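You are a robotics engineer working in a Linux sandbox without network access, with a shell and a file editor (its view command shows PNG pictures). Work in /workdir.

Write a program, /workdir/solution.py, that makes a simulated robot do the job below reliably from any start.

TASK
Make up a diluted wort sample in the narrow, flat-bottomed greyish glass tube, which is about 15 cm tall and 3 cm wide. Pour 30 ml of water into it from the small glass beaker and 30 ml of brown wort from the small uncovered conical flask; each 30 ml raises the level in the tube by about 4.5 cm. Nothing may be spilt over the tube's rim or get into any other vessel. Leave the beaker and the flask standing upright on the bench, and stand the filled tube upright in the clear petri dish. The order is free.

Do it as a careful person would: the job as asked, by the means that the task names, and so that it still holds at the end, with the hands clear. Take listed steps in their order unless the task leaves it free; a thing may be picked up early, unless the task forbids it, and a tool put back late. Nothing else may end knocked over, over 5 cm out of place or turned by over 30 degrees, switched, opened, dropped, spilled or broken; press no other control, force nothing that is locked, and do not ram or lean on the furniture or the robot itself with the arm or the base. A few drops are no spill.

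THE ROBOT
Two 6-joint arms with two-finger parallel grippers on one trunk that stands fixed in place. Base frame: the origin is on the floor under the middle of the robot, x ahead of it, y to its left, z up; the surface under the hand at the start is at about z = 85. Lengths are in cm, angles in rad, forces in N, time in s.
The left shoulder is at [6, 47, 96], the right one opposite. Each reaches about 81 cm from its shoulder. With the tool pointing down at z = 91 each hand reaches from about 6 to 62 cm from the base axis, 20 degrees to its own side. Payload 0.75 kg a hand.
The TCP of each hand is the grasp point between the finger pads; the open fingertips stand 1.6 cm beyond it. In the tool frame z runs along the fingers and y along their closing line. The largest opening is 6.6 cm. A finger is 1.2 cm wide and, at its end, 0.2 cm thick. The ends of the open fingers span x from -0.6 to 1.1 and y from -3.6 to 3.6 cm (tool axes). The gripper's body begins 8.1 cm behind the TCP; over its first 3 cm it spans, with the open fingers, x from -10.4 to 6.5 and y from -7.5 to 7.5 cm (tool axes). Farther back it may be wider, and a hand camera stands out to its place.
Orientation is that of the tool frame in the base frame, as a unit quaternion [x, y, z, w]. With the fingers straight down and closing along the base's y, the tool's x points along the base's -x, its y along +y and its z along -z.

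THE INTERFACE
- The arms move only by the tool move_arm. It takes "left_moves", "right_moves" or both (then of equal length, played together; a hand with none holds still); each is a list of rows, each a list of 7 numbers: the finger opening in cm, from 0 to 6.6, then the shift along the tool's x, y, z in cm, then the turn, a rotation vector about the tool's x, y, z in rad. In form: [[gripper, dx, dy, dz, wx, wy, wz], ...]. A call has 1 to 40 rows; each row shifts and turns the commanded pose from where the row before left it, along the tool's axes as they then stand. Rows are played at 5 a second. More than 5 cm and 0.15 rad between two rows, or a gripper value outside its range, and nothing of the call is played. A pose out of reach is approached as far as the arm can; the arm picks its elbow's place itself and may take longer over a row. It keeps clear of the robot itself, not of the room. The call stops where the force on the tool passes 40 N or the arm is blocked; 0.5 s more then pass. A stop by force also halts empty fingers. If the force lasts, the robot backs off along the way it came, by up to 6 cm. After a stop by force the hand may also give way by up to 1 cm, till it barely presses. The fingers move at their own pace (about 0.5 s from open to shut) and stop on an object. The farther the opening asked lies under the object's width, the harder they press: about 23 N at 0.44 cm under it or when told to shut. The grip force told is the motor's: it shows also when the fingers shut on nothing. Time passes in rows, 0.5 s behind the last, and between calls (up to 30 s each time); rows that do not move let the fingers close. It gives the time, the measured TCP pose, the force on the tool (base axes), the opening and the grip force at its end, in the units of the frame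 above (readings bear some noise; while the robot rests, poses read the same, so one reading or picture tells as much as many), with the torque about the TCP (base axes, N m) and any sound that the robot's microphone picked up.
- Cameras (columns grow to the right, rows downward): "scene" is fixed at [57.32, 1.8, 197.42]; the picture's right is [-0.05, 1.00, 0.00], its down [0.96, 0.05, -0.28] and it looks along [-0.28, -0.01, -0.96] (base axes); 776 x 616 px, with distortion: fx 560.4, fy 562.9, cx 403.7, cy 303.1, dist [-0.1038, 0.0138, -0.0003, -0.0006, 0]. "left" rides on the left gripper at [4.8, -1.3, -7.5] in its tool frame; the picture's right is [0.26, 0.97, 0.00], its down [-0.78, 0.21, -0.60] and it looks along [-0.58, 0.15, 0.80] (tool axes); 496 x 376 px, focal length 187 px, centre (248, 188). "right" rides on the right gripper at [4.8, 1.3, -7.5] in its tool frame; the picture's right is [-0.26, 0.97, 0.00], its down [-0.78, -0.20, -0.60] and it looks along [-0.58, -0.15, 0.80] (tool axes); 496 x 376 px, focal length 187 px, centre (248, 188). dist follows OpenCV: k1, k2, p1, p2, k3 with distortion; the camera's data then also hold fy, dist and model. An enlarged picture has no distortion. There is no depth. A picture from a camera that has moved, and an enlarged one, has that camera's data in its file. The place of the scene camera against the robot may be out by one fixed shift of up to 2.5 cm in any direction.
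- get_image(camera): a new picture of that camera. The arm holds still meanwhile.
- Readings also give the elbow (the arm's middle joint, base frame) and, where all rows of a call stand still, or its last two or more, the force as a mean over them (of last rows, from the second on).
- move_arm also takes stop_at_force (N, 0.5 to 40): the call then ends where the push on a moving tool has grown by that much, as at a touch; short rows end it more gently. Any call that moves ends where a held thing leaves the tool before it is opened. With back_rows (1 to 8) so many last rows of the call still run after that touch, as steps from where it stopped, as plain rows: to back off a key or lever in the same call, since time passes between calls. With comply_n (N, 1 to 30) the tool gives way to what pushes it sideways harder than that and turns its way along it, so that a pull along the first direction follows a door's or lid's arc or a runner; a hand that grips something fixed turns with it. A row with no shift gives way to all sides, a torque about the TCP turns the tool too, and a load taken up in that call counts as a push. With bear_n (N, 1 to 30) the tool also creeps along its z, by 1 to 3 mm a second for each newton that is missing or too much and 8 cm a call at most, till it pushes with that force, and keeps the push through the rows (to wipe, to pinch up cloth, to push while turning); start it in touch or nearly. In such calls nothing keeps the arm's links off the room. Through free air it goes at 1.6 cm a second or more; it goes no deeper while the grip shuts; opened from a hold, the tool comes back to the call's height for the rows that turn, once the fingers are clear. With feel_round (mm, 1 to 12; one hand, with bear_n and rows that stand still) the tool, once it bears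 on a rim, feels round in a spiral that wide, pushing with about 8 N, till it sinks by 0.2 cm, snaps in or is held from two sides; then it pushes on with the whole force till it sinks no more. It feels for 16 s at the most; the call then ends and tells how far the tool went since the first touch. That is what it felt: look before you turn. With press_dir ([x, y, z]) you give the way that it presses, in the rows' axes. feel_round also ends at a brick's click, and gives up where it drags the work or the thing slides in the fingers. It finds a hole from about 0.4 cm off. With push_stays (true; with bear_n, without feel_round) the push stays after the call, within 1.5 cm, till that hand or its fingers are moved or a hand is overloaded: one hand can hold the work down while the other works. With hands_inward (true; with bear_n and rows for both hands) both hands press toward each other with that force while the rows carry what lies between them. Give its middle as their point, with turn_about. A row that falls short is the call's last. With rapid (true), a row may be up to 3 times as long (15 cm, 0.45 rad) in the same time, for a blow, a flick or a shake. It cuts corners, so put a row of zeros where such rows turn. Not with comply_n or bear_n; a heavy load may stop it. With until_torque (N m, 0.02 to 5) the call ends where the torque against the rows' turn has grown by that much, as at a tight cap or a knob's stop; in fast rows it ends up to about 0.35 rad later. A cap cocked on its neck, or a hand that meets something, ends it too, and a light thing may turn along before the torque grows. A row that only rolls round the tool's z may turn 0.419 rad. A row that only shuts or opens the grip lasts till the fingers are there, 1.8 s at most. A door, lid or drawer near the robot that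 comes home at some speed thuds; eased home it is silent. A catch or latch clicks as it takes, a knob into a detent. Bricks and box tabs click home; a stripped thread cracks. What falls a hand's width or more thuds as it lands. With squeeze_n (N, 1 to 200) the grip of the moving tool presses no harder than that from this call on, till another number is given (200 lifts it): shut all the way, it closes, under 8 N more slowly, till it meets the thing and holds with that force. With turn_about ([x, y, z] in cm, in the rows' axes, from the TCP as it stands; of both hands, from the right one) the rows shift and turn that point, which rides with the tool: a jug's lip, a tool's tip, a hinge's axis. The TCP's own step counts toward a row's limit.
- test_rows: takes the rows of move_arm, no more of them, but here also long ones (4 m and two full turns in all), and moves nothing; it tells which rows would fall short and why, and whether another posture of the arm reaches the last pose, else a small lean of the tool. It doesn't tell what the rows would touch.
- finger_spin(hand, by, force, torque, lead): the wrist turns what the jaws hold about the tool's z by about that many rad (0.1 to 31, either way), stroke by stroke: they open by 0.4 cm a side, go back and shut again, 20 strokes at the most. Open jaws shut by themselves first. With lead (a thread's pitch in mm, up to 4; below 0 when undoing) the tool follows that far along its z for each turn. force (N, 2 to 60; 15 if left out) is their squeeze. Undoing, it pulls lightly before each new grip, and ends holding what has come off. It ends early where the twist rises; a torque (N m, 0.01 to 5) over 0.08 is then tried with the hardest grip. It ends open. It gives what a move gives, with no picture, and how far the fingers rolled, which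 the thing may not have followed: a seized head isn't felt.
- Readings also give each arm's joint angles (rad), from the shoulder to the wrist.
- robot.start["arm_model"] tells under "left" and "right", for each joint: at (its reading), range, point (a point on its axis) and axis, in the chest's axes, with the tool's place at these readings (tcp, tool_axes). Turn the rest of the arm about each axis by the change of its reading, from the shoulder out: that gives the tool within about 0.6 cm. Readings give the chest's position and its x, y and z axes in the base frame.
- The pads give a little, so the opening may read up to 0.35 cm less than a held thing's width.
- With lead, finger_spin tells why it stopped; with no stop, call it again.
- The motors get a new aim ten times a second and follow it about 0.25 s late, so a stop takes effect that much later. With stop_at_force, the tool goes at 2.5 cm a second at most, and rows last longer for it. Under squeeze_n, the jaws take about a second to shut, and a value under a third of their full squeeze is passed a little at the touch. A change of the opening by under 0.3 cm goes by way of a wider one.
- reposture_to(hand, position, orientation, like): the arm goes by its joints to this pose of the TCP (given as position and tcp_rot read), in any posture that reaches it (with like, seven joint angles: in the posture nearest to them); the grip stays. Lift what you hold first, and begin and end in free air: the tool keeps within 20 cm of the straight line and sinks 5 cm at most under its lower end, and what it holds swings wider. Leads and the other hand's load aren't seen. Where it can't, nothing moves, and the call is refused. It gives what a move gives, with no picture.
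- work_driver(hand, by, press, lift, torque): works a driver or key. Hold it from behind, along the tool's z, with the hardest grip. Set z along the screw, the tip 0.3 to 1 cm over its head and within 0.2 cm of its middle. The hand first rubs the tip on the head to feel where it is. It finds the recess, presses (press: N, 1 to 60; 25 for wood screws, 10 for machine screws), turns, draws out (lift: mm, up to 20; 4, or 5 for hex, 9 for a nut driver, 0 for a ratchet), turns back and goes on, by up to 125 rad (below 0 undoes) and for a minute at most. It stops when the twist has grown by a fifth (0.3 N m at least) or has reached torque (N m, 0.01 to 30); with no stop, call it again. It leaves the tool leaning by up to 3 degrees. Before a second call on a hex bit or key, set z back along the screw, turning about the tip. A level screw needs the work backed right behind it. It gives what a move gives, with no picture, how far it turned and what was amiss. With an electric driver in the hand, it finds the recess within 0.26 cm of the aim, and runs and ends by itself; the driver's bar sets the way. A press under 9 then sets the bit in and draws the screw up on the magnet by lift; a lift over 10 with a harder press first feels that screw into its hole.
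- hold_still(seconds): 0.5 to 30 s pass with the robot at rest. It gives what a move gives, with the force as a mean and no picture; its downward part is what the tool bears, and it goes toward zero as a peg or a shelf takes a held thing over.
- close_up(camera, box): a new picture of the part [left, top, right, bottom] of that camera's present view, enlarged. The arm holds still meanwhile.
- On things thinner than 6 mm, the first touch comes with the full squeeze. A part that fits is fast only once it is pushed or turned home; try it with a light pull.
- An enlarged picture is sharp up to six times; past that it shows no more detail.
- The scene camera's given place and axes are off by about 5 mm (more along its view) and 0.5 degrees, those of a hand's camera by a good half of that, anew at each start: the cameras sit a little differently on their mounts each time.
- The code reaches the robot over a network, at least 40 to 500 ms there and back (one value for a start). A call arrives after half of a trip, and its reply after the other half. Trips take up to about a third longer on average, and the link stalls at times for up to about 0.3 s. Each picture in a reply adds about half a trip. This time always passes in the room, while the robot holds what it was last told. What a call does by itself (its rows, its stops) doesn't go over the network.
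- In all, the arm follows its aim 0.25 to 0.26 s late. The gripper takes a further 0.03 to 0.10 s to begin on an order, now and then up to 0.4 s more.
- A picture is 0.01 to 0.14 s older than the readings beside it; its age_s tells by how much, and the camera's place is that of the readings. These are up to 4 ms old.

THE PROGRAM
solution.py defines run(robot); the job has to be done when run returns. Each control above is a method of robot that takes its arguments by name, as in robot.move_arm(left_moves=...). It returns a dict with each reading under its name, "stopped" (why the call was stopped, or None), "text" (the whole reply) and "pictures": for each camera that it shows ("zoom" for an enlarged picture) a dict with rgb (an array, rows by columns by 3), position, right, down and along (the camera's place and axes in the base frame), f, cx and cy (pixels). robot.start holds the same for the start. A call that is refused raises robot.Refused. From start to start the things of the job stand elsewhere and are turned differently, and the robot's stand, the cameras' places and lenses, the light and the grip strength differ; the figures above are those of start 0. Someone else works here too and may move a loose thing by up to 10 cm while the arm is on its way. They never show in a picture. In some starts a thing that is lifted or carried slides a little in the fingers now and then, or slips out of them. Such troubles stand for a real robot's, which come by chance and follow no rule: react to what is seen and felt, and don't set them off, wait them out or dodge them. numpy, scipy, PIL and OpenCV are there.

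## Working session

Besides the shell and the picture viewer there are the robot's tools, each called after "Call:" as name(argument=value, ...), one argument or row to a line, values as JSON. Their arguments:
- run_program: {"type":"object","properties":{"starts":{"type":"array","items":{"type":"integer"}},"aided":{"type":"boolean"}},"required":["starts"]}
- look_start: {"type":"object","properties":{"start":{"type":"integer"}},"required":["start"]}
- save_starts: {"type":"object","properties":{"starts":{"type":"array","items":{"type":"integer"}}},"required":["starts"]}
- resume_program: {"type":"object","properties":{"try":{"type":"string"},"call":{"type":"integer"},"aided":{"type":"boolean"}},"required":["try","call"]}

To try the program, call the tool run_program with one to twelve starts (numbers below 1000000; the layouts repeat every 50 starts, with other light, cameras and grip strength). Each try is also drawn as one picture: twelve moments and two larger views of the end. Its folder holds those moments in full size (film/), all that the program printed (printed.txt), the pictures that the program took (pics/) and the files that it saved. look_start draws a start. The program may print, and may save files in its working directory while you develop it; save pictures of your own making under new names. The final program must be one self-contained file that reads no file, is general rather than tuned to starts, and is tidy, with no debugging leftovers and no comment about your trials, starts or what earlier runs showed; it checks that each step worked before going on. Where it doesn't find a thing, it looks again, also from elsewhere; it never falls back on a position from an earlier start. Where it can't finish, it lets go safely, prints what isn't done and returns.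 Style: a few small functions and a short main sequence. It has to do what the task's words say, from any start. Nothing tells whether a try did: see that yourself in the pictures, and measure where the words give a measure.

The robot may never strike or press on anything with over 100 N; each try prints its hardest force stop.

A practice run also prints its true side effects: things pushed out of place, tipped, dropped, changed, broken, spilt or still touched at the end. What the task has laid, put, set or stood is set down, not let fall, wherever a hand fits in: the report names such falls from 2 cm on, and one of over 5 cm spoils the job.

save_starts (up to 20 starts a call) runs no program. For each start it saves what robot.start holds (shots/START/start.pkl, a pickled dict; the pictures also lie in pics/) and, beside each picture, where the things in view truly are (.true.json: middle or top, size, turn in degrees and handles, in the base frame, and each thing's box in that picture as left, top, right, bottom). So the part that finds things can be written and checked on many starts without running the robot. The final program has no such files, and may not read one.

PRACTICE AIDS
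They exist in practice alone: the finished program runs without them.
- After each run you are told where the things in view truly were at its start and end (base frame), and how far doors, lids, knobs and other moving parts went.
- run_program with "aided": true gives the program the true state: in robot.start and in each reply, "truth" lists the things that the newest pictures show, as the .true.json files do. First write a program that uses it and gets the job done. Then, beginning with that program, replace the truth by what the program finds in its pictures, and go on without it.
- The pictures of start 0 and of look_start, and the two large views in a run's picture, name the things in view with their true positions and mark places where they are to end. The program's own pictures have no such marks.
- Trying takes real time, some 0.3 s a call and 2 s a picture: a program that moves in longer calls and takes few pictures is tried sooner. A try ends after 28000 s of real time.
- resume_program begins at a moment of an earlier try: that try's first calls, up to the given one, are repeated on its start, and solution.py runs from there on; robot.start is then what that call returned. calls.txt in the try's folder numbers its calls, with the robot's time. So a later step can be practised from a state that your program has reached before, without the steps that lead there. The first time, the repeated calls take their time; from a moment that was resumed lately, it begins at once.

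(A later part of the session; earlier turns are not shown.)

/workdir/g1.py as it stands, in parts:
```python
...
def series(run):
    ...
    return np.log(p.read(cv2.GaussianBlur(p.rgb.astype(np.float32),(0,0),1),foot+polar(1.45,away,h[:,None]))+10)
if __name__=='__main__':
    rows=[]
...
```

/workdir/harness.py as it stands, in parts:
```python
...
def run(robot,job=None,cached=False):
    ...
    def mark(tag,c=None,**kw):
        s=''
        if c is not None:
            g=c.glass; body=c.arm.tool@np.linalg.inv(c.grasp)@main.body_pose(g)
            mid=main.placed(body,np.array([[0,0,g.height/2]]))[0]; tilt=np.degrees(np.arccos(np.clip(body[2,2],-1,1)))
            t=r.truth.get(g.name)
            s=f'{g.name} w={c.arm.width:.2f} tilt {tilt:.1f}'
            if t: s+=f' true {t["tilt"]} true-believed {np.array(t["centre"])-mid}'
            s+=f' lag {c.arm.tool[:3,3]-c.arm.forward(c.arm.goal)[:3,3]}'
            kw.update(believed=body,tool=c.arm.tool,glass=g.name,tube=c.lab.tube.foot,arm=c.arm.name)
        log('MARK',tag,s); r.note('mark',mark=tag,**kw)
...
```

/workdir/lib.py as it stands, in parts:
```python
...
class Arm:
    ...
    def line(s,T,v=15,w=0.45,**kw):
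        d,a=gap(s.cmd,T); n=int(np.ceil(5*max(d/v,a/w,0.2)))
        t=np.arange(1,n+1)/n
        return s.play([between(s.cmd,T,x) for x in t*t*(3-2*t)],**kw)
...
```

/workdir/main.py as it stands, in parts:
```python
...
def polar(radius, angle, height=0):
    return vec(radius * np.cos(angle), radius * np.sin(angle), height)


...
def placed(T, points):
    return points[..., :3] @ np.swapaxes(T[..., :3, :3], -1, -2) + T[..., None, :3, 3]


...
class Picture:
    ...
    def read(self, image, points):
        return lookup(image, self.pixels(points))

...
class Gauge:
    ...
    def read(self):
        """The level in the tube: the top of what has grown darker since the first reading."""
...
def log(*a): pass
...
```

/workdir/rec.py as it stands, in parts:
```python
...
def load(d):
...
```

```bash
cd /workdir; cat > s1.py <<'E'
"""per hold: error (tool-heading axes: along, across, up) at hover, before grip, gripped, lifted, last; tilt errors"""
import rec,numpy as np,sys,main as M,glob
H={'tube':15,'flask':14.2,'beaker':9.5}
f=lambda v:'('+' '.join('%.1f'%x for x in v)+')'
for run in sorted(sum((glob.glob('runs/'+a) for a in sys.argv[1:]),[])):
    E=rec.load(run); o=None
    for e in E:
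        if e['call']!='mark' or 'believed' not in e: continue
        g=e['glass']; B=e['believed']; t=e['truth'][g]; T=e['tool']
        d=t['centre']-M.placed(B,np.array([[0,0,H[g]/2]]))[0]; y=T[:3,1]; a=np.cross(y,M.UP); d=np.array([d@a,d@y,d[2]])
        inhand=(np.linalg.inv(T)@np.r_[t['centre'],1])[:3]; m=e['mark']
        if m=='hover': o=f"{run[9:]} {g} {e['arm'][0]} p{np.arcsin(-T[2,2]):.1f} #{e['n']} scene{f(d[:2])}"
        if m=='before grip': o+=f' hand{f(d)}'
        if m=='gripped': h0=inhand; mx=np.zeros(3)
        if m=='lifted': o+=f" lift{f(inhand-h0)}t{t['tilt']}"; h0=inhand
        if m=='held': last=f" drift{f(inhand-h0)}t{t['tilt']}"
        if m=='down': print(o+last+f" down t{t['tilt']}")
E
python3 s1.py '016_*'
```

```text
start1 tube r p0.4 #53 scene(0.2 -0.1) hand(0.1 -0.1 -0.1) lift(0.0 0.0 -0.0)t3 drift(0.0 0.2 -0.0)t3 down t1
start1 flask l p0.3 #85 scene(0.1 0.2) hand(-0.1 0.2 -0.0) lift(0.1 0.0 0.0)t1 drift(0.1 0.0 -0.1)t2 down t1
start1 beaker r p1.0 #183 scene(0.0 -0.2) hand(0.3 -0.1 -0.2) lift(0.0 -0.1 0.1)t1 drift(0.0 0.0 0.2)t1 down t1
start1 tube r p0.5 #305 scene(0.2 -0.1) hand(0.1 -0.2 0.0) lift(0.0 0.1 0.0)t1 drift(-0.3 -0.2 0.1)t2 down t2
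start13 tube r p0.5 #61 scene(0.0 -0.3) hand(-1.1 -0.9 -0.1) lift(-0.0 0.1 -0.0)t2 drift(0.2 0.1 0.0)t2 down t12
start13 flask l p0.3 #90 scene(0.6 -0.3) hand(0.5 -0.3 -0.0) lift(0.1 0.0 -0.1)t1 drift(-0.1 -0.1 0.1)t0 down t3
start13 flask l p0.2 #151 scene(0.6 -0.0) hand(0.5 0.0 0.0) lift(0.2 0.0 -0.1)t1 drift(-0.3 -0.0 0.1)t1 down t3
start13 flask l p0.2 #192 scene(0.2 -0.5) hand(0.5 -0.5 -0.1) lift(0.0 -0.1 -0.0)t1 drift(-0.0 -0.1 -0.0)t2 down t2
start17 tube l p0.6 #54 scene(-0.1 0.1) hand(-0.8 -0.1 -0.0) lift(-0.2 -0.0 0.2)t2 drift(0.3 0.3 0.0)t2 down t0
start17 flask l p0.3 #105 scene(-0.1 0.0) hand(-0.1 0.2 0.1) lift(-0.0 0.2 0.2)t0 drift(0.2 -0.2 -0.5)t2 down t1
start17 beaker l p1.5 #199 scene(-0.2 -0.1) hand(-0.0 -0.3 0.2) lift(-0.1 -0.0 -0.0)t0 drift(-0.4 0.0 -0.2)t5 down t0
start17 tube l p0.4 #290 scene(-0.3 0.0) hand(-0.8 -0.3 -0.0) lift(-0.1 0.1 0.2)t1 drift(-0.3 -0.1 -0.3)t1 down t3
start24 tube l p0.7 #13 scene(-0.3 0.3) hand(0.1 0.3 -0.1) lift(0.0 0.1 -0.1)t2 drift(0.1 -0.1 -0.0)t1 down t2
start24 flask l p0.3 #48 scene(-0.3 0.1) hand(-0.4 0.2 0.1) lift(0.0 -0.1 -0.5)t1 drift(0.0 -0.0 0.2)t1 down t0
start24 beaker r p1.5 #162 scene(-0.0 0.5) hand(-0.0 -0.2 -0.0) lift(-0.1 0.1 0.0)t4 drift(-0.1 -0.0 -0.2)t1 down t0
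start24 tube r p0.7 #283 scene(0.3 0.5) hand(-0.2 -0.2 0.0) lift(-0.1 -0.0 0.0)t0 drift(-0.1 0.0 -0.1)t0 down t2
start30 flask l p0.3 #57 scene(0.0 -0.4) hand(-0.1 -0.3 -0.1) lift(0.0 -0.0 -0.0)t1 drift(0.1 -0.1 -0.1)t1 down t1
start32 tube l p0.6 #47 scene(0.0 0.2) hand(-0.6 0.1 0.1) lift(-0.1 0.1 0.1)t1 drift(-0.0 -0.1 0.0)t0 down t2
start32 flask l p0.2 #81 scene(0.1 0.3) hand(0.1 0.3 -0.2) lift(-0.0 0.1 -0.0)t1 drift(0.1 -0.1 -0.0)t1 down t0
start4 beaker r p1.5 #12 scene(0.0 -0.2) hand(0.5 -0.2 0.1) lift(0.0 0.1 0.0)t1 drift(0.2 -0.0 0.8)t5 down t0
start4 tube l p0.6 #50 scene(0.4 0.1) hand(0.3 0.0 -0.1) lift(0.0 0.0 -0.0)t1 drift(-0.0 -0.1 -0.2)t1 down t0
start4 flask l p0.2 #82 scene(0.4 -0.3) hand(0.4 -0.2 0.0) lift(0.0 -0.0 -0.1)t1 drift(-0.0 0.0 0.1)t1 down t2
start4 beaker r p1.6 #171 scene(0.0 0.5) hand(-0.3 0.3 0.1) lift(-0.1 -0.0 -0.0)t0 drift(-0.2 0.0 -0.5)t3 down t1
start4 tube r p0.5 #295 scene(-0.1 -0.5) hand(0.3 -0.4 0.1) lift(0.1 0.1 -0.0)t1 drift(-0.1 -0.1 -0.1)t0 down t2
start8 tube l p0.6 #59 scene(-0.1 -0.5) hand(-0.4 -0.5 -0.1) lift(-0.1 0.1 0.2)t1 drift(0.0 -0.0 -0.3)t1 down t1
start8 flask l p0.2 #95 scene(-0.2 -0.6) hand(-0.3 -0.5 0.0) lift(0.0 0.1 0.1)t2 drift(0.1 -0.1 -0.4)t2 down t3
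start8 beaker r p1.3 #212 scene(-0.5 0.1) hand(-0.5 -0.0 0.1) lift(-0.2 -0.1 0.1)t1 drift(0.1 0.0 0.0)t1 down t0
start8 tube r p0.6 #339 scene(-0.3 -0.3) hand(-0.7 -0.0 -0.1) lift(-0.2 0.2 0.1)t1 drift(0.1 -0.0 -0.0)t2 down t6
```

```bash
cd /workdir; for s in 1 4 8 17 24 30 32; do echo == $s; grep -A1 heldfit runs/016_start$s/log.txt | grep -v '^--' | paste - - | sed 's/t=[0-9]* //g; s/MARK measured//; s/heldfit//; s/lag.*//; s/true-believed//; s/  */ /g' | cut -c1-140; done | head -60; for s in 1 4 8 17 24 30 32; do echo -n "$s: "; grep "level" runs/016_start$s/log.txt | awk '{ if ($4=="level") printf "%s@%s ", $5,$11; else printf "[%s %s] ", $4,$6}'; echo; done
```

```text
== 1
#66 [-0.24 -0.03 0.12] [-0.46 -1.91] 0.36 0.39	#67 tube w=3.05 tilt 0.7 true 2 [0.19 0.21 0.35] 
#106 [-0.05 -0.29 -0.07] [-0.02 0.77] 0.33 0.33	#107 flask w=3.24 tilt 70.3 true 68 [ 0.17 -0.1 -0.18] 
#164 [0.17 0.09 0.05] [-0.46 -1.49] 0.34 0.34	#165 flask w=3.24 tilt 0.5 true 0 [0.28 0.23 0.3 ] 
#207 [-0.25 0.29 -0.41] [0.33 1.59] 0.36 0.36	#208 beaker w=0.57 tilt 54.7 true 55 [0.2 0.19 0.01] 
#256 [ 0. -0.03 -0.02] [-0.18 0.1 ] 0.4 0.4	#257 beaker w=0.57 tilt 54.4 true 54 [ 0.22 0.15 -0.02] 
#269 [-0.06 -0.1 0. ] [-0.19 -0.11] 0.38 0.38	#270 beaker w=0.57 tilt 54.4 true 55 [ 0.26 0.06 -0.07] 
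#286 [-0.02 0.16 -0.08] [-1.01 -0.01] 0.32 0.32	#287 beaker w=0.54 tilt 0.5 true 1 [0.23 0.12 0.23] 
#320 [ 0.03 -0.49 0.36] [0.87 1.11] 0.23 0.26	#321 tube w=3.00 tilt 0.1 true 3 [ 0.2 -0.19 0.05] 
== 4
#27 [ 0.03 0.08 -0.5 ] [-3.86 1.91] 0.36 0.4	#28 beaker w=0.29 tilt 0.2 true 2 [-0.05 -0.47 -0.11] 
#64 [ 0.14 0.2 -0.43] [-0.26 0.08] 0.39 0.38	#65 tube w=2.92 tilt 0.8 true 1 [ 0.31 -0.3 0.66] 
#103 [-0.26 0.01 0.28] [-0.26 -0.88] 0.3 0.3	#104 flask w=3.25 tilt 70.6 true 70 [ 0.28 -0.31 -0.15] 
#153 [ 0.01 -0.13 0.16] [-0.44 0.99] 0.34 0.34	#154 flask w=3.25 tilt 0.4 true 1 [ 0.59 -0.48 0.04] 
#191 [-0.09 0.46 -0.1 ] [0.39 0.71] 0.39 0.39	#192 beaker w=0.38 tilt 54.6 true 54 [ 0.25 -0.3 0.07] 
#242 [ 0.04 -0. -0.09] [-0.22 -1.28] 0.4 0.4	#243 beaker w=0.38 tilt 54.4 true 55 [ 0.27 -0.31 0.1 ] 
#255 [0.01 0.02 0.29] [-0.93 0.91] 0.4 0.41	#256 beaker w=0.36 tilt 54.8 true 54 [ 0.21 -0.31 0.16] 
#275 [-0.07 -0.27 0.19] [-3.16 -1.14] 0.36 0.36	#276 beaker w=0.29 tilt 0.3 true 1 [ 0.2 -0.33 0.31] 
#309 [0.01 0.11 0.14] [-0.2 -1.91] 0.39 0.4	#310 tube w=2.96 tilt 0.6 true 1 [ 0.19 -0.18 0.22] 
== 8
#74 [0.12 0.16 0.49] [-1.27 0.7 ] 0.38 0.38	#75 tube w=2.89 tilt 0.1 true 1 [-0.3 -0.22 -0.16] 
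#115 [ 0.08 -0.26 0.34] [0.49 0. ] 0.26 0.26	#116 flask w=3.22 tilt 70.6 true 70 [-0.18 -0.24 -0.23] 
#165 [ 0.14 0.01 -0.04] [-0.15 -0.04] 0.26 0.25	#166 flask w=3.22 tilt 70.9 true 70 [-0.23 -0.21 -0.05] 
#194 [-0.27 -0.01 0.49] [0.21 1.91] 0.28 0.3	#195 flask w=3.19 tilt 0.4 true 3 [-0.37 -0.41 -0.6 ] 
#230 [0.09 0.17 0.21] [-1.26 0.48] 0.32 0.32	#231 beaker w=0.43 tilt 54.3 true 54 [-0.34 -0.24 -0.08] 
#281 [ 0.08 -0.01 -0.03] [-0.5 0.2] 0.33 0.33	#282 beaker w=0.42 tilt 54.5 true 54 [-0.28 -0.2 0.05] 
#300 [-0.09 -0.03 0. ] [-0.06 -0.49] 0.35 0.35	#301 beaker w=0.42 tilt 54.3 true 54 [-0.31 -0.18 -0.02] 
#316 [-0.27 -0.09 0.29] [-0.17 -0.29] 0.35 0.37	#317 beaker w=0.42 tilt 0.4 true 1 [-0.38 -0.48 -0.3 ] 
#352 [-0.21 0.13 0.5 ] [-5.35 1.23] 0.23 0.27	#353 tube w=2.90 tilt 0.2 true 6 [-0.9 -0.31 -0.34] 
== 17
#65 [0.16 0.46 0.42] [-1.52 1.14] 0.39 0.38	#66 tube w=2.86 tilt 0.2 true 1 [-0.17 0.25 -0.2 ] 
#124 [0.03 0.21 0.41] [-2.44 0.95] 0.24 0.22	#125 flask w=3.28 tilt 70.1 true 70 [-0.11 0.22 -0.17] 
#177 [ 0.03 0.07 -0.06] [ 2.29 -1.56] 0.33 0.33	#178 flask w=3.28 tilt 0.3 true 1 [-0.11 0.08 -0.41] 
#217 [ 0.27 -0.34 0.13] [ 0.77 -0.78] 0.36 0.36	#218 beaker w=0.35 tilt 54.5 true 55 [-0.04 0.06 -0.1 ] 
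#270 [-0.27 0.2 -0.16] [5.22 0.32] 0.27 0.29	#271 beaker w=0.30 tilt 0.5 true 1 [-0.07 0.15 0.58] 
#303 [-0.03 0.29 0.35] [-3.27 0.28] 0.34 0.34	#304 tube w=2.85 tilt 0.2 true 3 [-0.18 0.38 0.32] 
== 24
#27 [ 0.2 -0.16 0.39] [3.84 1.29] 0.21 0.23	#28 tube w=3.06 tilt 0.2 true 2 [0.05 0.2 0.24] 
#68 [-0.27 -0.21 0.27] [ 0.14 -0.15] 0.31 0.3	#69 flask w=3.20 tilt 70.4 true 69 [-0.29 0.26 -0.26] 
#121 [-0.11 -0.03 0.02] [-0.27 -0.48] 0.33 0.32	#122 flask w=3.20 tilt 70.6 true 69 [-0.35 0.21 -0.33] 
#143 [ 0.27 -0.08 0.15] [ 0.96 -1.11] 0.31 0.31	#144 flask w=3.20 tilt 0.6 true 1 [-0.38 0.2 -0.11] 
#179 [-0.25 0.24 0.04] [-2.94 1.62] 0.34 0.35	#180 beaker w=0.34 tilt 54.3 true 54 [-0.24 0.22 0.14] 
#225 [-0.03 0.01 0.08] [-0.24 0.61] 0.37 0.37	#226 beaker w=0.34 tilt 54.4 true 54 [-0.19 0.2 -0. ] 
#249 [-0.08 -0.03 0.22] [-2.4 -0.85] 0.36 0.36	#250 beaker w=0.31 tilt 54.5 true 54 [-0.3 0.26 0.01] 
#265 [ 0.04 -0.03 0.5 ] [-0.76 -1.1 ] 0.36 0.37	#266 beaker w=0.31 tilt 0.3 true 1 [-0.21 0.1 -0.33] 
#295 [0.08 0.05 0.27] [1.13 1.75] 0.31 0.37	#296 tube w=2.89 tilt 0.7 true 2 [-0.04 0.09 0.09] 
== 30
#76 [-0.15 -0.14 0.12] [0.5 1.7] 0.26 0.26	#77 flask w=3.30 tilt 69.6 true 69 [ 0.23 -0.19 -0.31] 
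#136 [ 0.27 -0.3 -0.15] [ 1.87 -0.94] 0.24 0.25	#137 flask w=3.17 tilt 0.4 true 1 [ 0.21 -0.43 0.23] 
== 32
#61 [-0.04 0.5 0.45] [-2.3 0.08] 0.35 0.37	#62 tube w=2.73 tilt 0.6 true 2 [-0.33 0.1 -0.28] 
#100 [ 0.09 -0.18 0.21] [-0.45 -1.81] 0.29 0.29	#101 flask w=3.22 tilt 70.7 true 72 [0.17 0.09 0.13] 
#146 [-0.25 0.03 -0.06] [0.38 1.91] 0.28 0.32	#147 flask w=3.22 tilt 0.8 true 1 [-0. 0.08 0.09] 
1: 0.30@68 0.30@74 0.30@75 0.30@76 0.30@76 0.30@77 0.30@77 0.30@78 0.30@79 0.30@79 0.30@80 0.30@81 0.30@81 0.30@82 0.30@82 0.30@83 0.30@83 1.70@84 1.70@84 1.70@85 1.70@85 4.80@86 [after 5.20] [final 5.20] 5.20@55 5.20@60 5.20@61 5.20@62 5.20@64 5.20@64 5.20@65 5.20@66 5.20@67 5.20@68 5.20@69 6.30@70 7.10@70 7.20@70 7.35@71 7.80@72 8.10@72 8.10@73 8.70@74 [after 8.95] [final 9.05] 9.05@54 9.00@72 [after 8.95] [final 9.05] 9.00@55 9.00@71 [after 9.00] [final 9.05] 
4: 0.30@70 0.30@76 0.30@77 0.30@77 0.30@78 0.30@79 0.30@79 0.30@80 0.30@80 0.30@81 0.30@82 0.30@82 0.30@83 0.30@84 1.25@84 1.25@84 1.25@85 1.25@85 4.00@85 [after 4.00] [final 4.35] 4.35@54 4.35@60 4.35@61 4.35@62 4.35@63 4.35@64 4.35@65 4.35@66 4.35@67 4.35@68 4.90@69 5.20@69 5.35@70 5.85@71 6.00@71 6.40@72 6.70@72 7.10@73 7.35@73 7.45@74 7.80@75 [after 8.05] [final 8.15] 8.15@55 8.10@74 [after 8.20] [final 8.25] 8.25@54 8.20@71 [after 8.15] [final 8.25] 
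8: 0.30@70 0.30@74 0.30@76 0.30@76 0.30@77 0.30@78 0.30@78 0.30@79 0.30@79 0.30@80 0.30@80 0.30@81 0.30@82 0.30@83 0.30@83 1.60@84 1.60@84 1.60@84 2.85@85 5.45@85 [after 3.30] [final 3.20] 3.25@70 3.30@83 3.30@84 3.10@84 3.10@85 3.10@86 3.10@87 5.65@87 [after 6.30] [final 6.90] 6.90@54 6.90@60 6.90@61 6.90@62 6.90@63 6.90@64 6.90@65 6.90@66 6.90@67 6.90@68 7.55@69 8.05@70 8.05@69 8.05@70 8.05@71 8.90@72 9.05@72 9.70@73 9.70@73 10.15@74 [after 10.30] [final 10.30] 10.30@54 10.30@72 10.30@73 10.35@74 [after 10.45] [final 10.45] 10.45@54 10.40@72 [after 10.40] [final 10.40] 
17: 0.30@70 0.30@75 0.30@76 0.30@78 0.30@78 0.30@78 0.30@78 0.30@80 0.30@80 0.30@80 0.30@81 0.30@81 0.30@82 0.30@83 0.30@83 0.30@84 0.30@85 0.30@86 0.30@86 5.40@86 [after 6.00] [final 4.95] 4.95@55 4.95@61 4.95@62 4.95@63 4.95@64 4.95@65 4.95@65 4.95@66 4.95@68 4.95@69 4.95@69 7.35@70 7.35@70 7.85@71 7.85@72 7.85@73 7.85@73 7.85@74 10.05@75 [after 10.15] [final 10.20] 
24: 0.30@69 0.30@74 0.30@75 0.30@75 0.30@76 0.30@77 0.30@78 0.30@78 0.30@79 0.30@79 0.30@80 0.30@81 0.30@81 0.30@82 0.30@82 0.30@83 0.30@84 0.30@84 2.40@85 3.10@85 3.50@85 4.00@85 [after 4.15] [final 4.10] 4.10@69 4.15@84 4.15@85 3.95@85 4.20@86 [after 4.50] [final 4.90] 4.90@54 4.90@60 4.90@61 4.90@62 4.90@63 4.90@64 4.90@65 4.90@66 4.90@67 4.90@68 4.90@69 6.05@70 6.45@70 6.60@70 6.80@71 6.95@72 7.50@73 8.05@73 [after 8.05] [final 8.15] 8.15@54 8.20@70 8.20@71 8.10@72 8.15@73 8.20@74 8.40@75 [after 8.70] [final 8.80] 8.80@54 8.75@74 [after 8.75] [final 8.80] 
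30: 0.30@69 0.30@76 0.30@76 0.30@77 0.30@77 0.30@78 0.30@78 0.30@79 0.30@80 0.30@80 0.30@81 0.30@82 0.30@82 0.30@83 0.30@83 0.30@84 0.30@85 0.30@85 0.30@85 0.30@86 0.30@87 0.30@87 0.30@88 8.10@89 [after 8.90] [final 8.85] 
32: 0.30@72 0.30@77 0.30@78 0.30@79 0.30@79 0.30@81 0.30@81 0.30@81 0.30@82 0.30@83 0.30@83 0.30@84 0.30@84 0.30@85 0.30@85 0.30@86 9.35@86 [after 5.65] [final 5.60] 
```

```bash
cd /workdir; cat > g4.py <<'E'
"""raw rectified views of the tube during pours: g4.py glass run..."""
import sys,g1,rec,main as M,numpy as np,cv2
from main import *
def view(p,foot):
    h=np.arange(-1.5,15,.06); away=np.arctan2(*(foot-p.eye)[1::-1]); s=np.linspace(-1.7,1.7,70)
    P=foot+polar(1.45,away,h[:,None])+polar(s,away+pi/2)
    im=p.read(p.rgb,P)[::-1,:,::-1].astype(float); return np.clip(im*200/np.percentile(im,97),0,255).astype(np.uint8).copy()
rows=[]
for run in sys.argv[2:]:
    run,a=run.split(':')
    for S in g1.series(run):
        if S[0][3]['glass']!=sys.argv[1]: continue
        row=[]
        for n,p,f,e in (S[:1]+S[int(a):])[:22]:
            im=view(p,f); L=float(e['mark'].split()[-1]); y=int((15-L)/.06); cv2.line(im,(0,y),(8,y),(0,0,255),2); cv2.putText(im,e['mark'][0]+str(n),(2,12),0,.4,(255,0,0),1); row.append(np.pad(im,((0,3),(0,3),(0,0))))
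        row=np.hstack(row); rows.append(np.pad(row,((0,0),(0,22*73-row.shape[1]),(0,0))))
im=np.vstack(rows); cv2.imwrite('m.png',im[:,:np.nonzero(im.sum((0,2)))[0].max()])
E
python3 g4.py flask 016_start1:15 016_start8:13 016_start17:13 016_start30:12 016_start32:10
```

```text
(no output)
```

View /workdir/m.png

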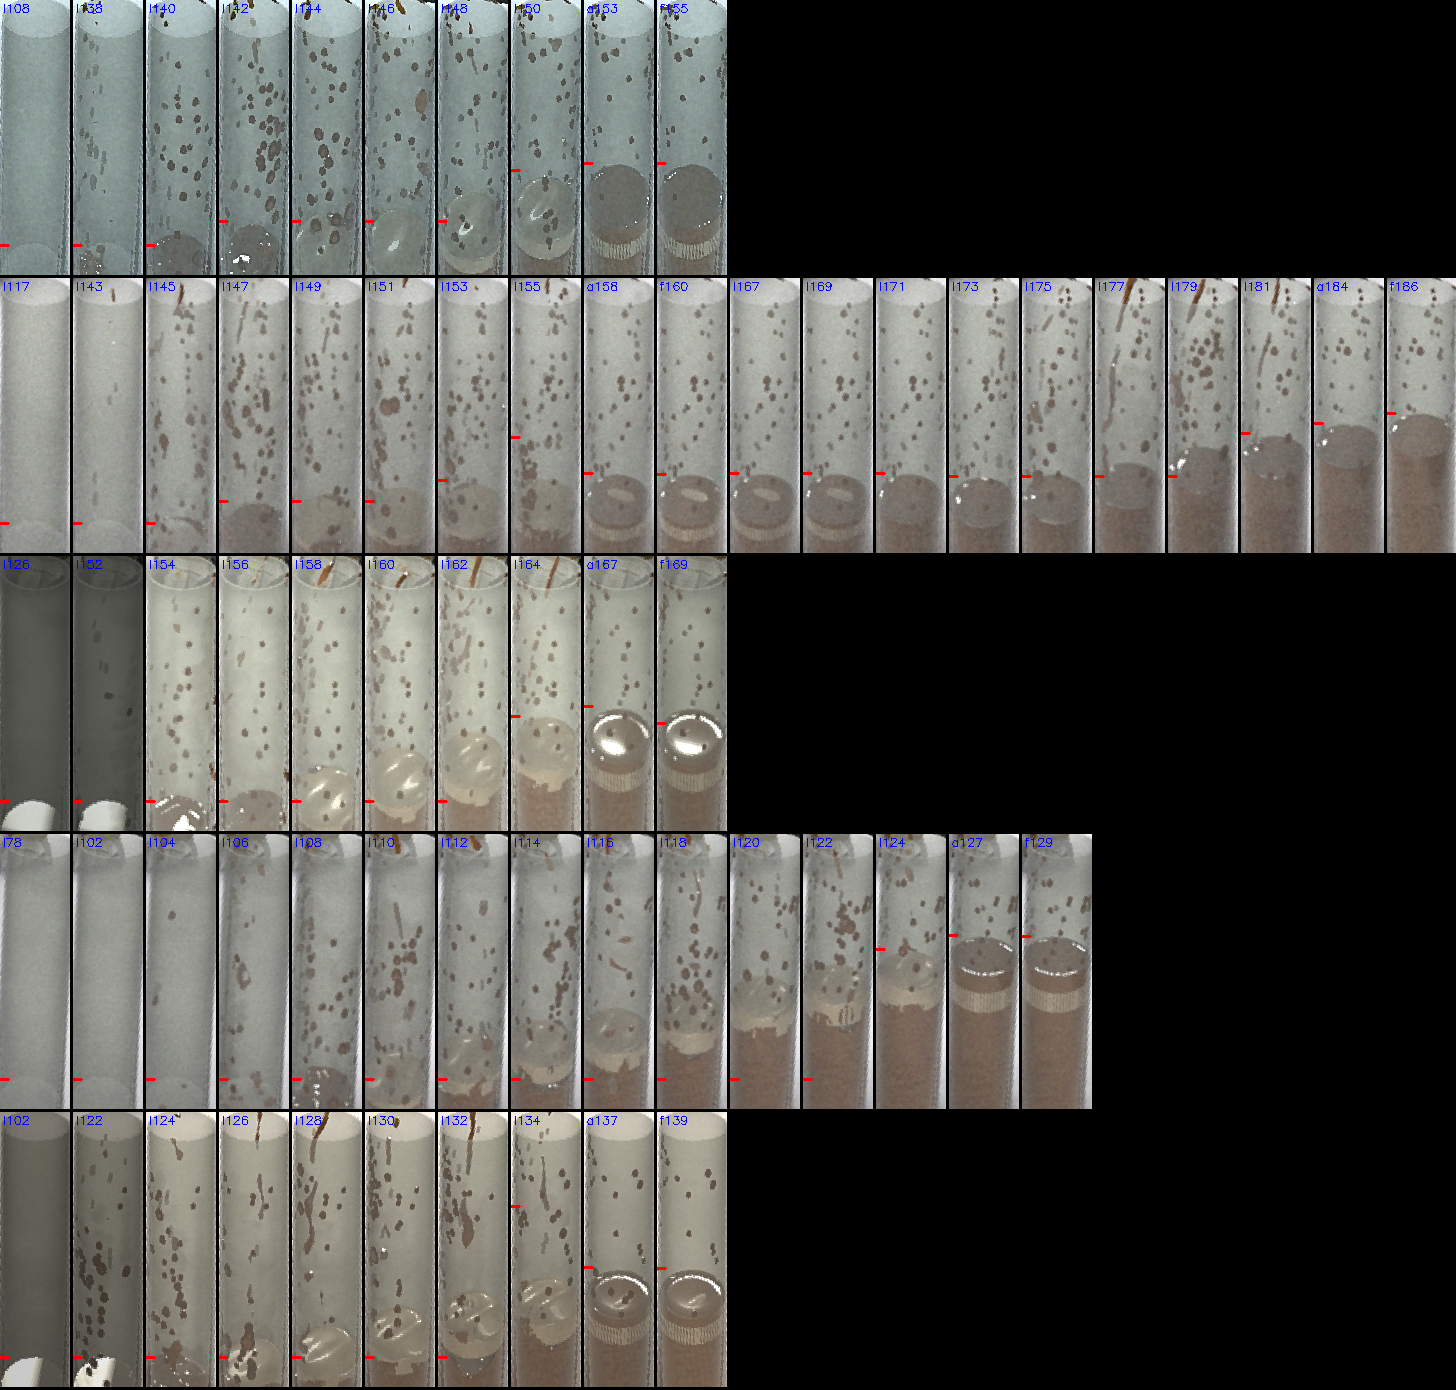

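```bash
cd /workdir; python3 g4.py beaker 016_start1:9 016_start4:9 016_start8:9 016_start17:9 016_start24:9
```

```text
(no output)
```

View /workdir/m.png

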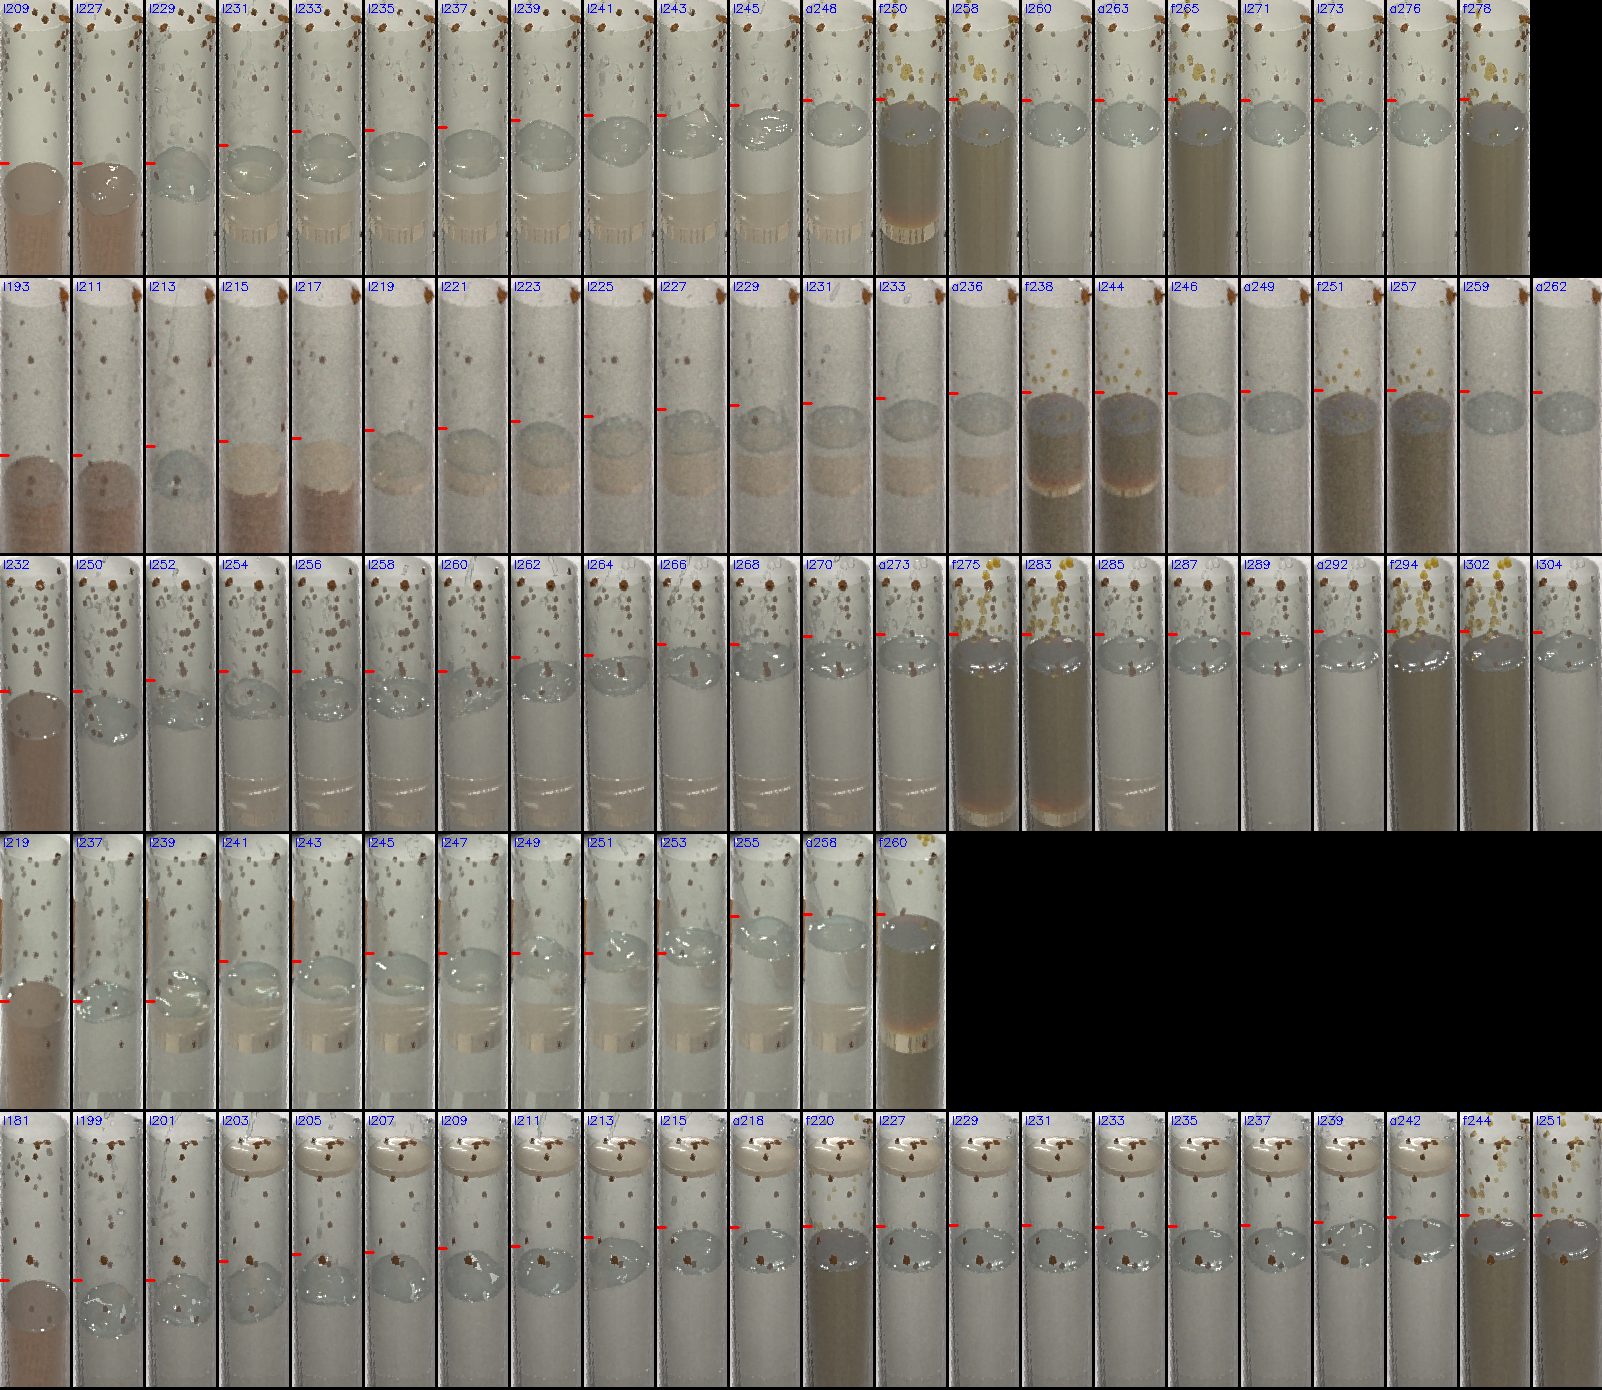

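```bash
cd /workdir; cat > g5.py <<'E'
"""cache the far-wall arrays of all pours"""
import sys,g1,glob,pickle,os,numpy as np,cv2
from main import *
D=pickle.load(open('walls.pkl','rb')) if os.path.exists('walls.pkl') else {}
for run in sorted(sum((glob.glob('runs/'+a) for a in sys.argv[1:]),[])):
    for S in g1.series(run[5:]):
        W=[]
        for n,p,foot,e in S:
            away=np.arctan2(*(foot-p.eye)[1::-1])+np.linspace(-.9,.9,41)
            W.append(dict(n=n,wall=np.log(p.read(cv2.GaussianBlur(p.rgb.astype(np.float32),(0,0),1.5),foot+polar(1.45,away,np.arange(-1,14,.05)[:,None]))+10),mark=e['mark'],tilt=e['truth'][e['glass']]['tilt'] if e['truth'] else None))
        D[run[5:]+e['glass'][0]]=W
pickle.dump(D,open('walls.pkl','wb')); print({k:len(v) for k,v in D.items()})
E
python3 g5.py '016_*' 015_start24
cat > g6.py <<'E'
import pickle,numpy as np,cv2,sys
D=pickle.load(open('walls.pkl','rb')); rows=[]
for a in sys.argv[1:]:
    k,i=a.split(':'); W=D[k]; row=[]
    for f in (lambda d:d.mean(2)*400,lambda d:(d[...,0]-d[...,2])*1000):
      for w in W[int(i):int(i)+10]:
        d=w['wall']-W[0]['wall']; d-=np.median(d[-60:],(0,1))
        row.append(np.pad(np.clip(128+f(d)[::-1],0,255).astype(np.uint8)[60:],((0,3),(0,3))))
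    row=np.hstack(row); rows.append(np.pad(row,((0,0),(0,900-row.shape[1]))))
cv2.imwrite('m.png',np.hstack([np.vstack(rows[:5]),np.vstack(rows[5:])]))
E
python3 g6.py 016_start1f:14 016_start8f:13 016_start17f:12 016_start30f:13 016_start32f:9 016_start1b:9 016_start4b:9 016_start8b:9 016_start17b:9 016_start24b:9
```

```text
{'015_start24f': 34, '015_start24b': 30, '016_start1f': 24, '016_start1b': 29, '016_start17f': 22, '016_start17b': 21, '016_start24f': 31, '016_start24b': 33, '016_start30f': 26, '016_start32f': 19, '016_start4f': 21, '016_start4b': 31, '016_start8f': 32, '016_start8b': 32}
```

View /workdir/m.png

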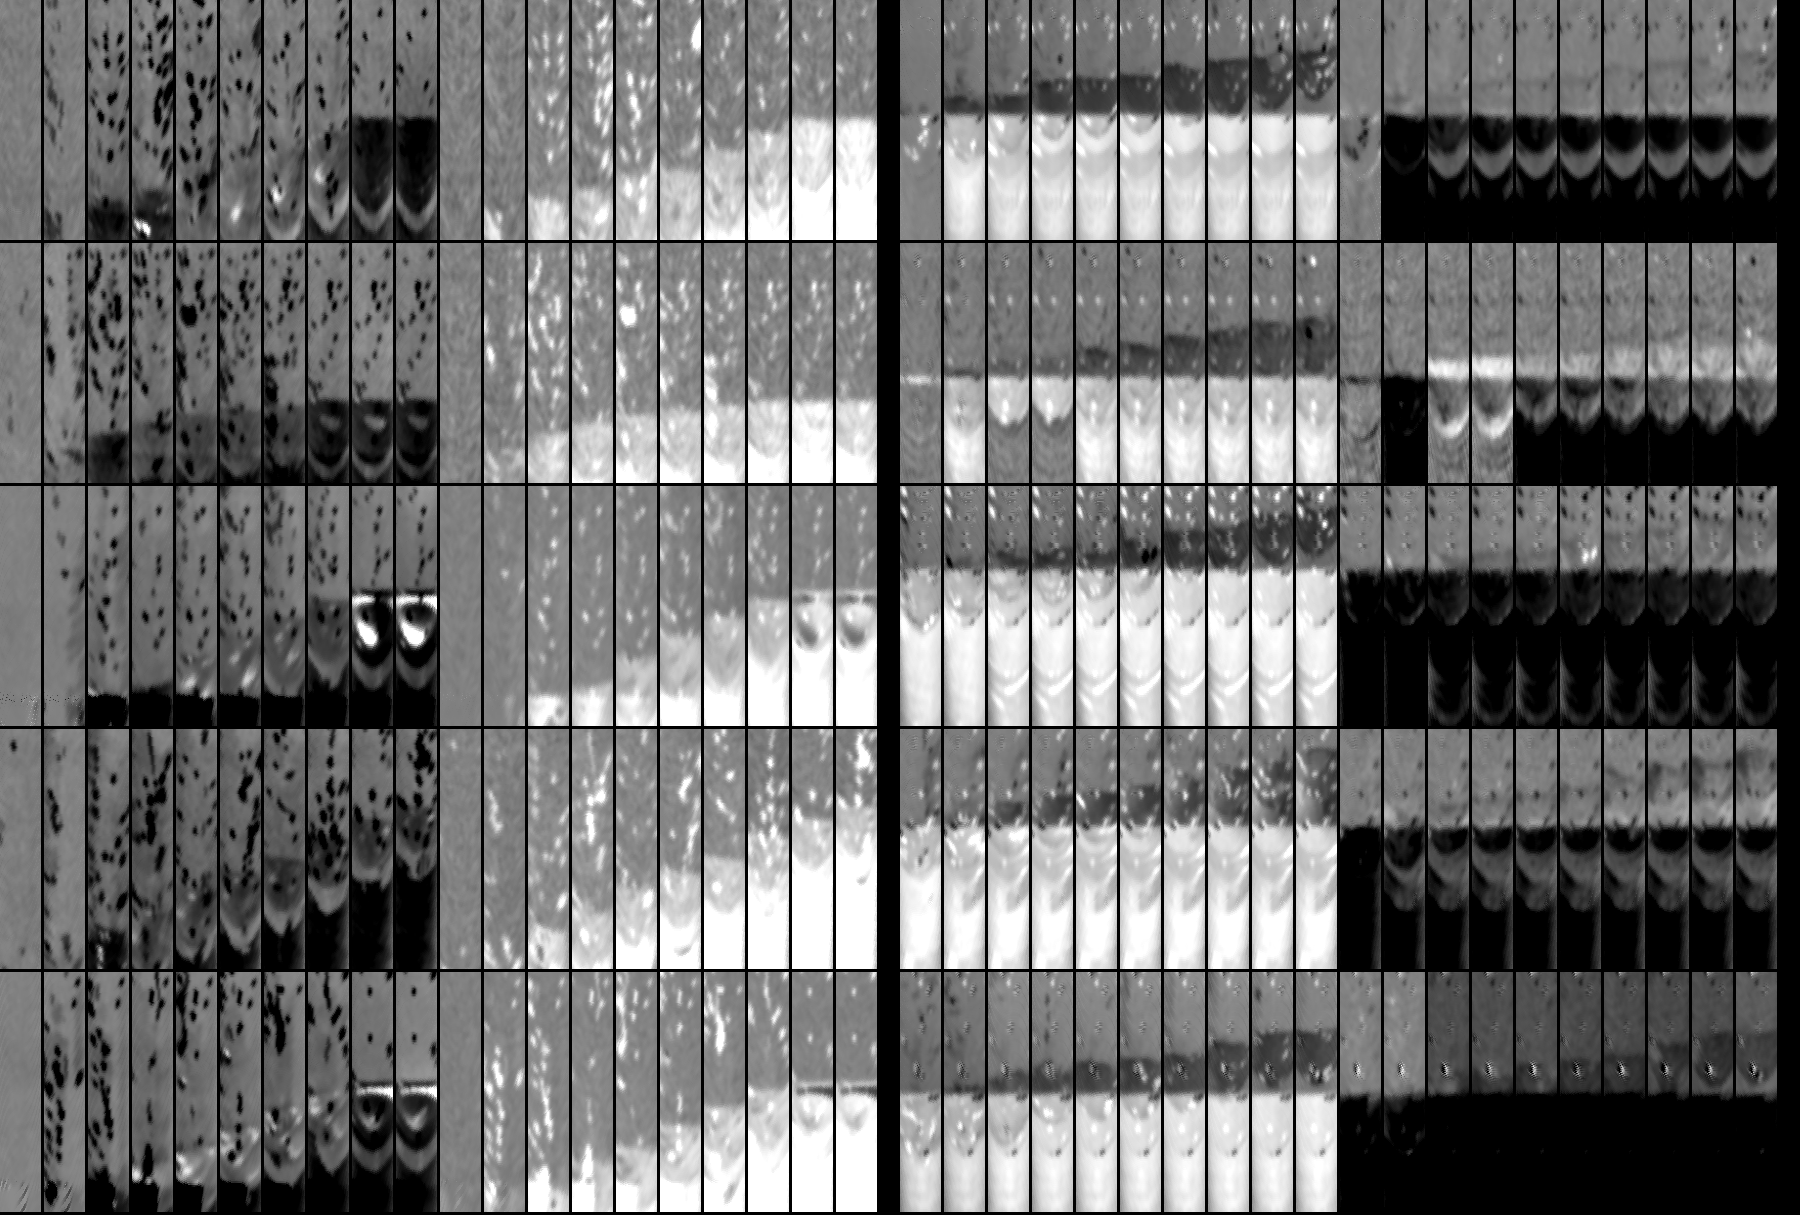

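```bash
cd /workdir; cat > g7.py <<'E'
import pickle,numpy as np,cv2,sys
D=pickle.load(open('walls.pkl','rb'))
H=np.arange(-1,14,.05)
def read(wall,before,level,top):
    change=wall-before
    change-=np.median(change[H>level+2],(0,1))
    light,warm=change.mean(2),change[...,0]-change[...,2]
    wet=(warm>0.035)|(light<-0.06)|(light>0.1)
    cover=np.clip((wet.mean(1)-0.45)/0.35,0,1)
    edge=np.convolve(cover,np.repeat([-1,1],20)/20,'same')*(H<top)
    e=edge+0.03*H
    i=e.argmax()
    return (H[i] if edge[i]>0.45 else level),edge[i],wet
if __name__=='__main__':
  rows=[]
  for k,W in D.items():
    if k[-1]=='f': level=.3
    top=min(level+7,12); o=[]; row=[]; l0=level
    for w in W:
        level,e,wet=read(w['wall'],W[0]['wall'],level,top)
        if wet.mean()>.12 or level!=l0:
            o.append(f'{level:.1f}'+('?' if e<.6 else '')+('?' if e<.45 else ''))
            im=np.dstack([wet*200]*3).astype(np.uint8); i=int((level+1)/.05); im[i-1:i+1,:20]=(0,0,255); row.append(np.pad(im[::-1][30:],((0,3),(0,3),(0,0)),constant_values=90))
    print(k,*o); row=np.hstack(row[:14]); rows.append(np.pad(row,((0,0),(0,630-row.shape[1]),(0,0))))
  while len(rows)%3: rows.append(rows[0]*0)
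  n=len(rows)//3; cv2.imwrite('m.png',np.hstack([np.vstack(rows[i*n:i*n+n]) for i in range(3)]))
E
python3 g7.py
```

```text
015_start24f 1.3 2.0 2.3 2.2 2.4 2.4 2.4 2.3 2.3 2.3 2.3 2.3 2.3 2.4 3.0 3.6 4.1 4.5 4.4 4.8 4.8 4.8
015_start24b 4.8?? 5.1 5.7 6.2 6.5 7.0 7.4 7.9 8.6 9.0 9.3 9.7 10.2 11.3 11.3 11.3 11.3 11.3 11.3 11.3 11.3 11.3 11.3 11.3 11.3 11.3
016_start1f 1.2 1.6 2.3 2.6 3.6 4.5 5.3 6.7
016_start1b 6.5 6.4 7.1 7.2 7.4 7.7 8.1 8.4 8.7 9.0 9.1 9.1 9.1 9.0 9.1 9.1 9.1 9.1 9.2
016_start17f 0.6 1.2 2.4 3.7 4.5 5.3 5.9 6.1
016_start17b 6.2 6.0 6.1 7.4 7.6 7.8 7.6 6.1 7.6? 6.1 6.1 6.1 10.2
016_start24f 0.3?? 0.5 1.9 2.3 3.0 3.4 3.9 4.1 4.1 4.1 4.1 4.1 3.9 4.2 4.6 5.0
016_start24b 4.8 5.5 6.0 6.2 6.6 6.8 7.0 7.6 8.1 8.1 8.2 8.2 8.2 8.2 8.1 8.2 8.2 8.4 8.7 8.8 8.8 8.8 8.8 8.8
016_start30f 0.3?? 1.1 2.2 3.6 4.0 4.6 5.9? 6.6 7.3 7.3?? 7.3?? 7.3??
016_start32f 6.9? 1.3 1.6 2.2 3.4 4.3 5.2 5.6 5.6
016_start4f 1.1 1.2 1.8 2.5 5.3? 3.9 4.3 4.4
016_start4b 4.1 5.2 5.3 5.8 6.0 6.4 6.8 7.1 7.3 7.5 7.8 8.1 8.2 8.2 8.1 8.2 8.3 8.3 8.3 8.2 8.3
016_start8f 0.7 1.6 2.1 2.5 2.7 3.0 3.3 3.3 3.3 3.3 3.3 3.1 3.3 4.0 4.9 5.6 6.3 6.9
016_start8b 6.8 6.6 7.5? 8.1 8.1 8.0 8.6 8.9 9.1 9.7 10.0 10.2 6.8 10.3 11.3 10.4 10.4 10.4 10.5 11.3 11.4 10.5 10.4 11.3
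```

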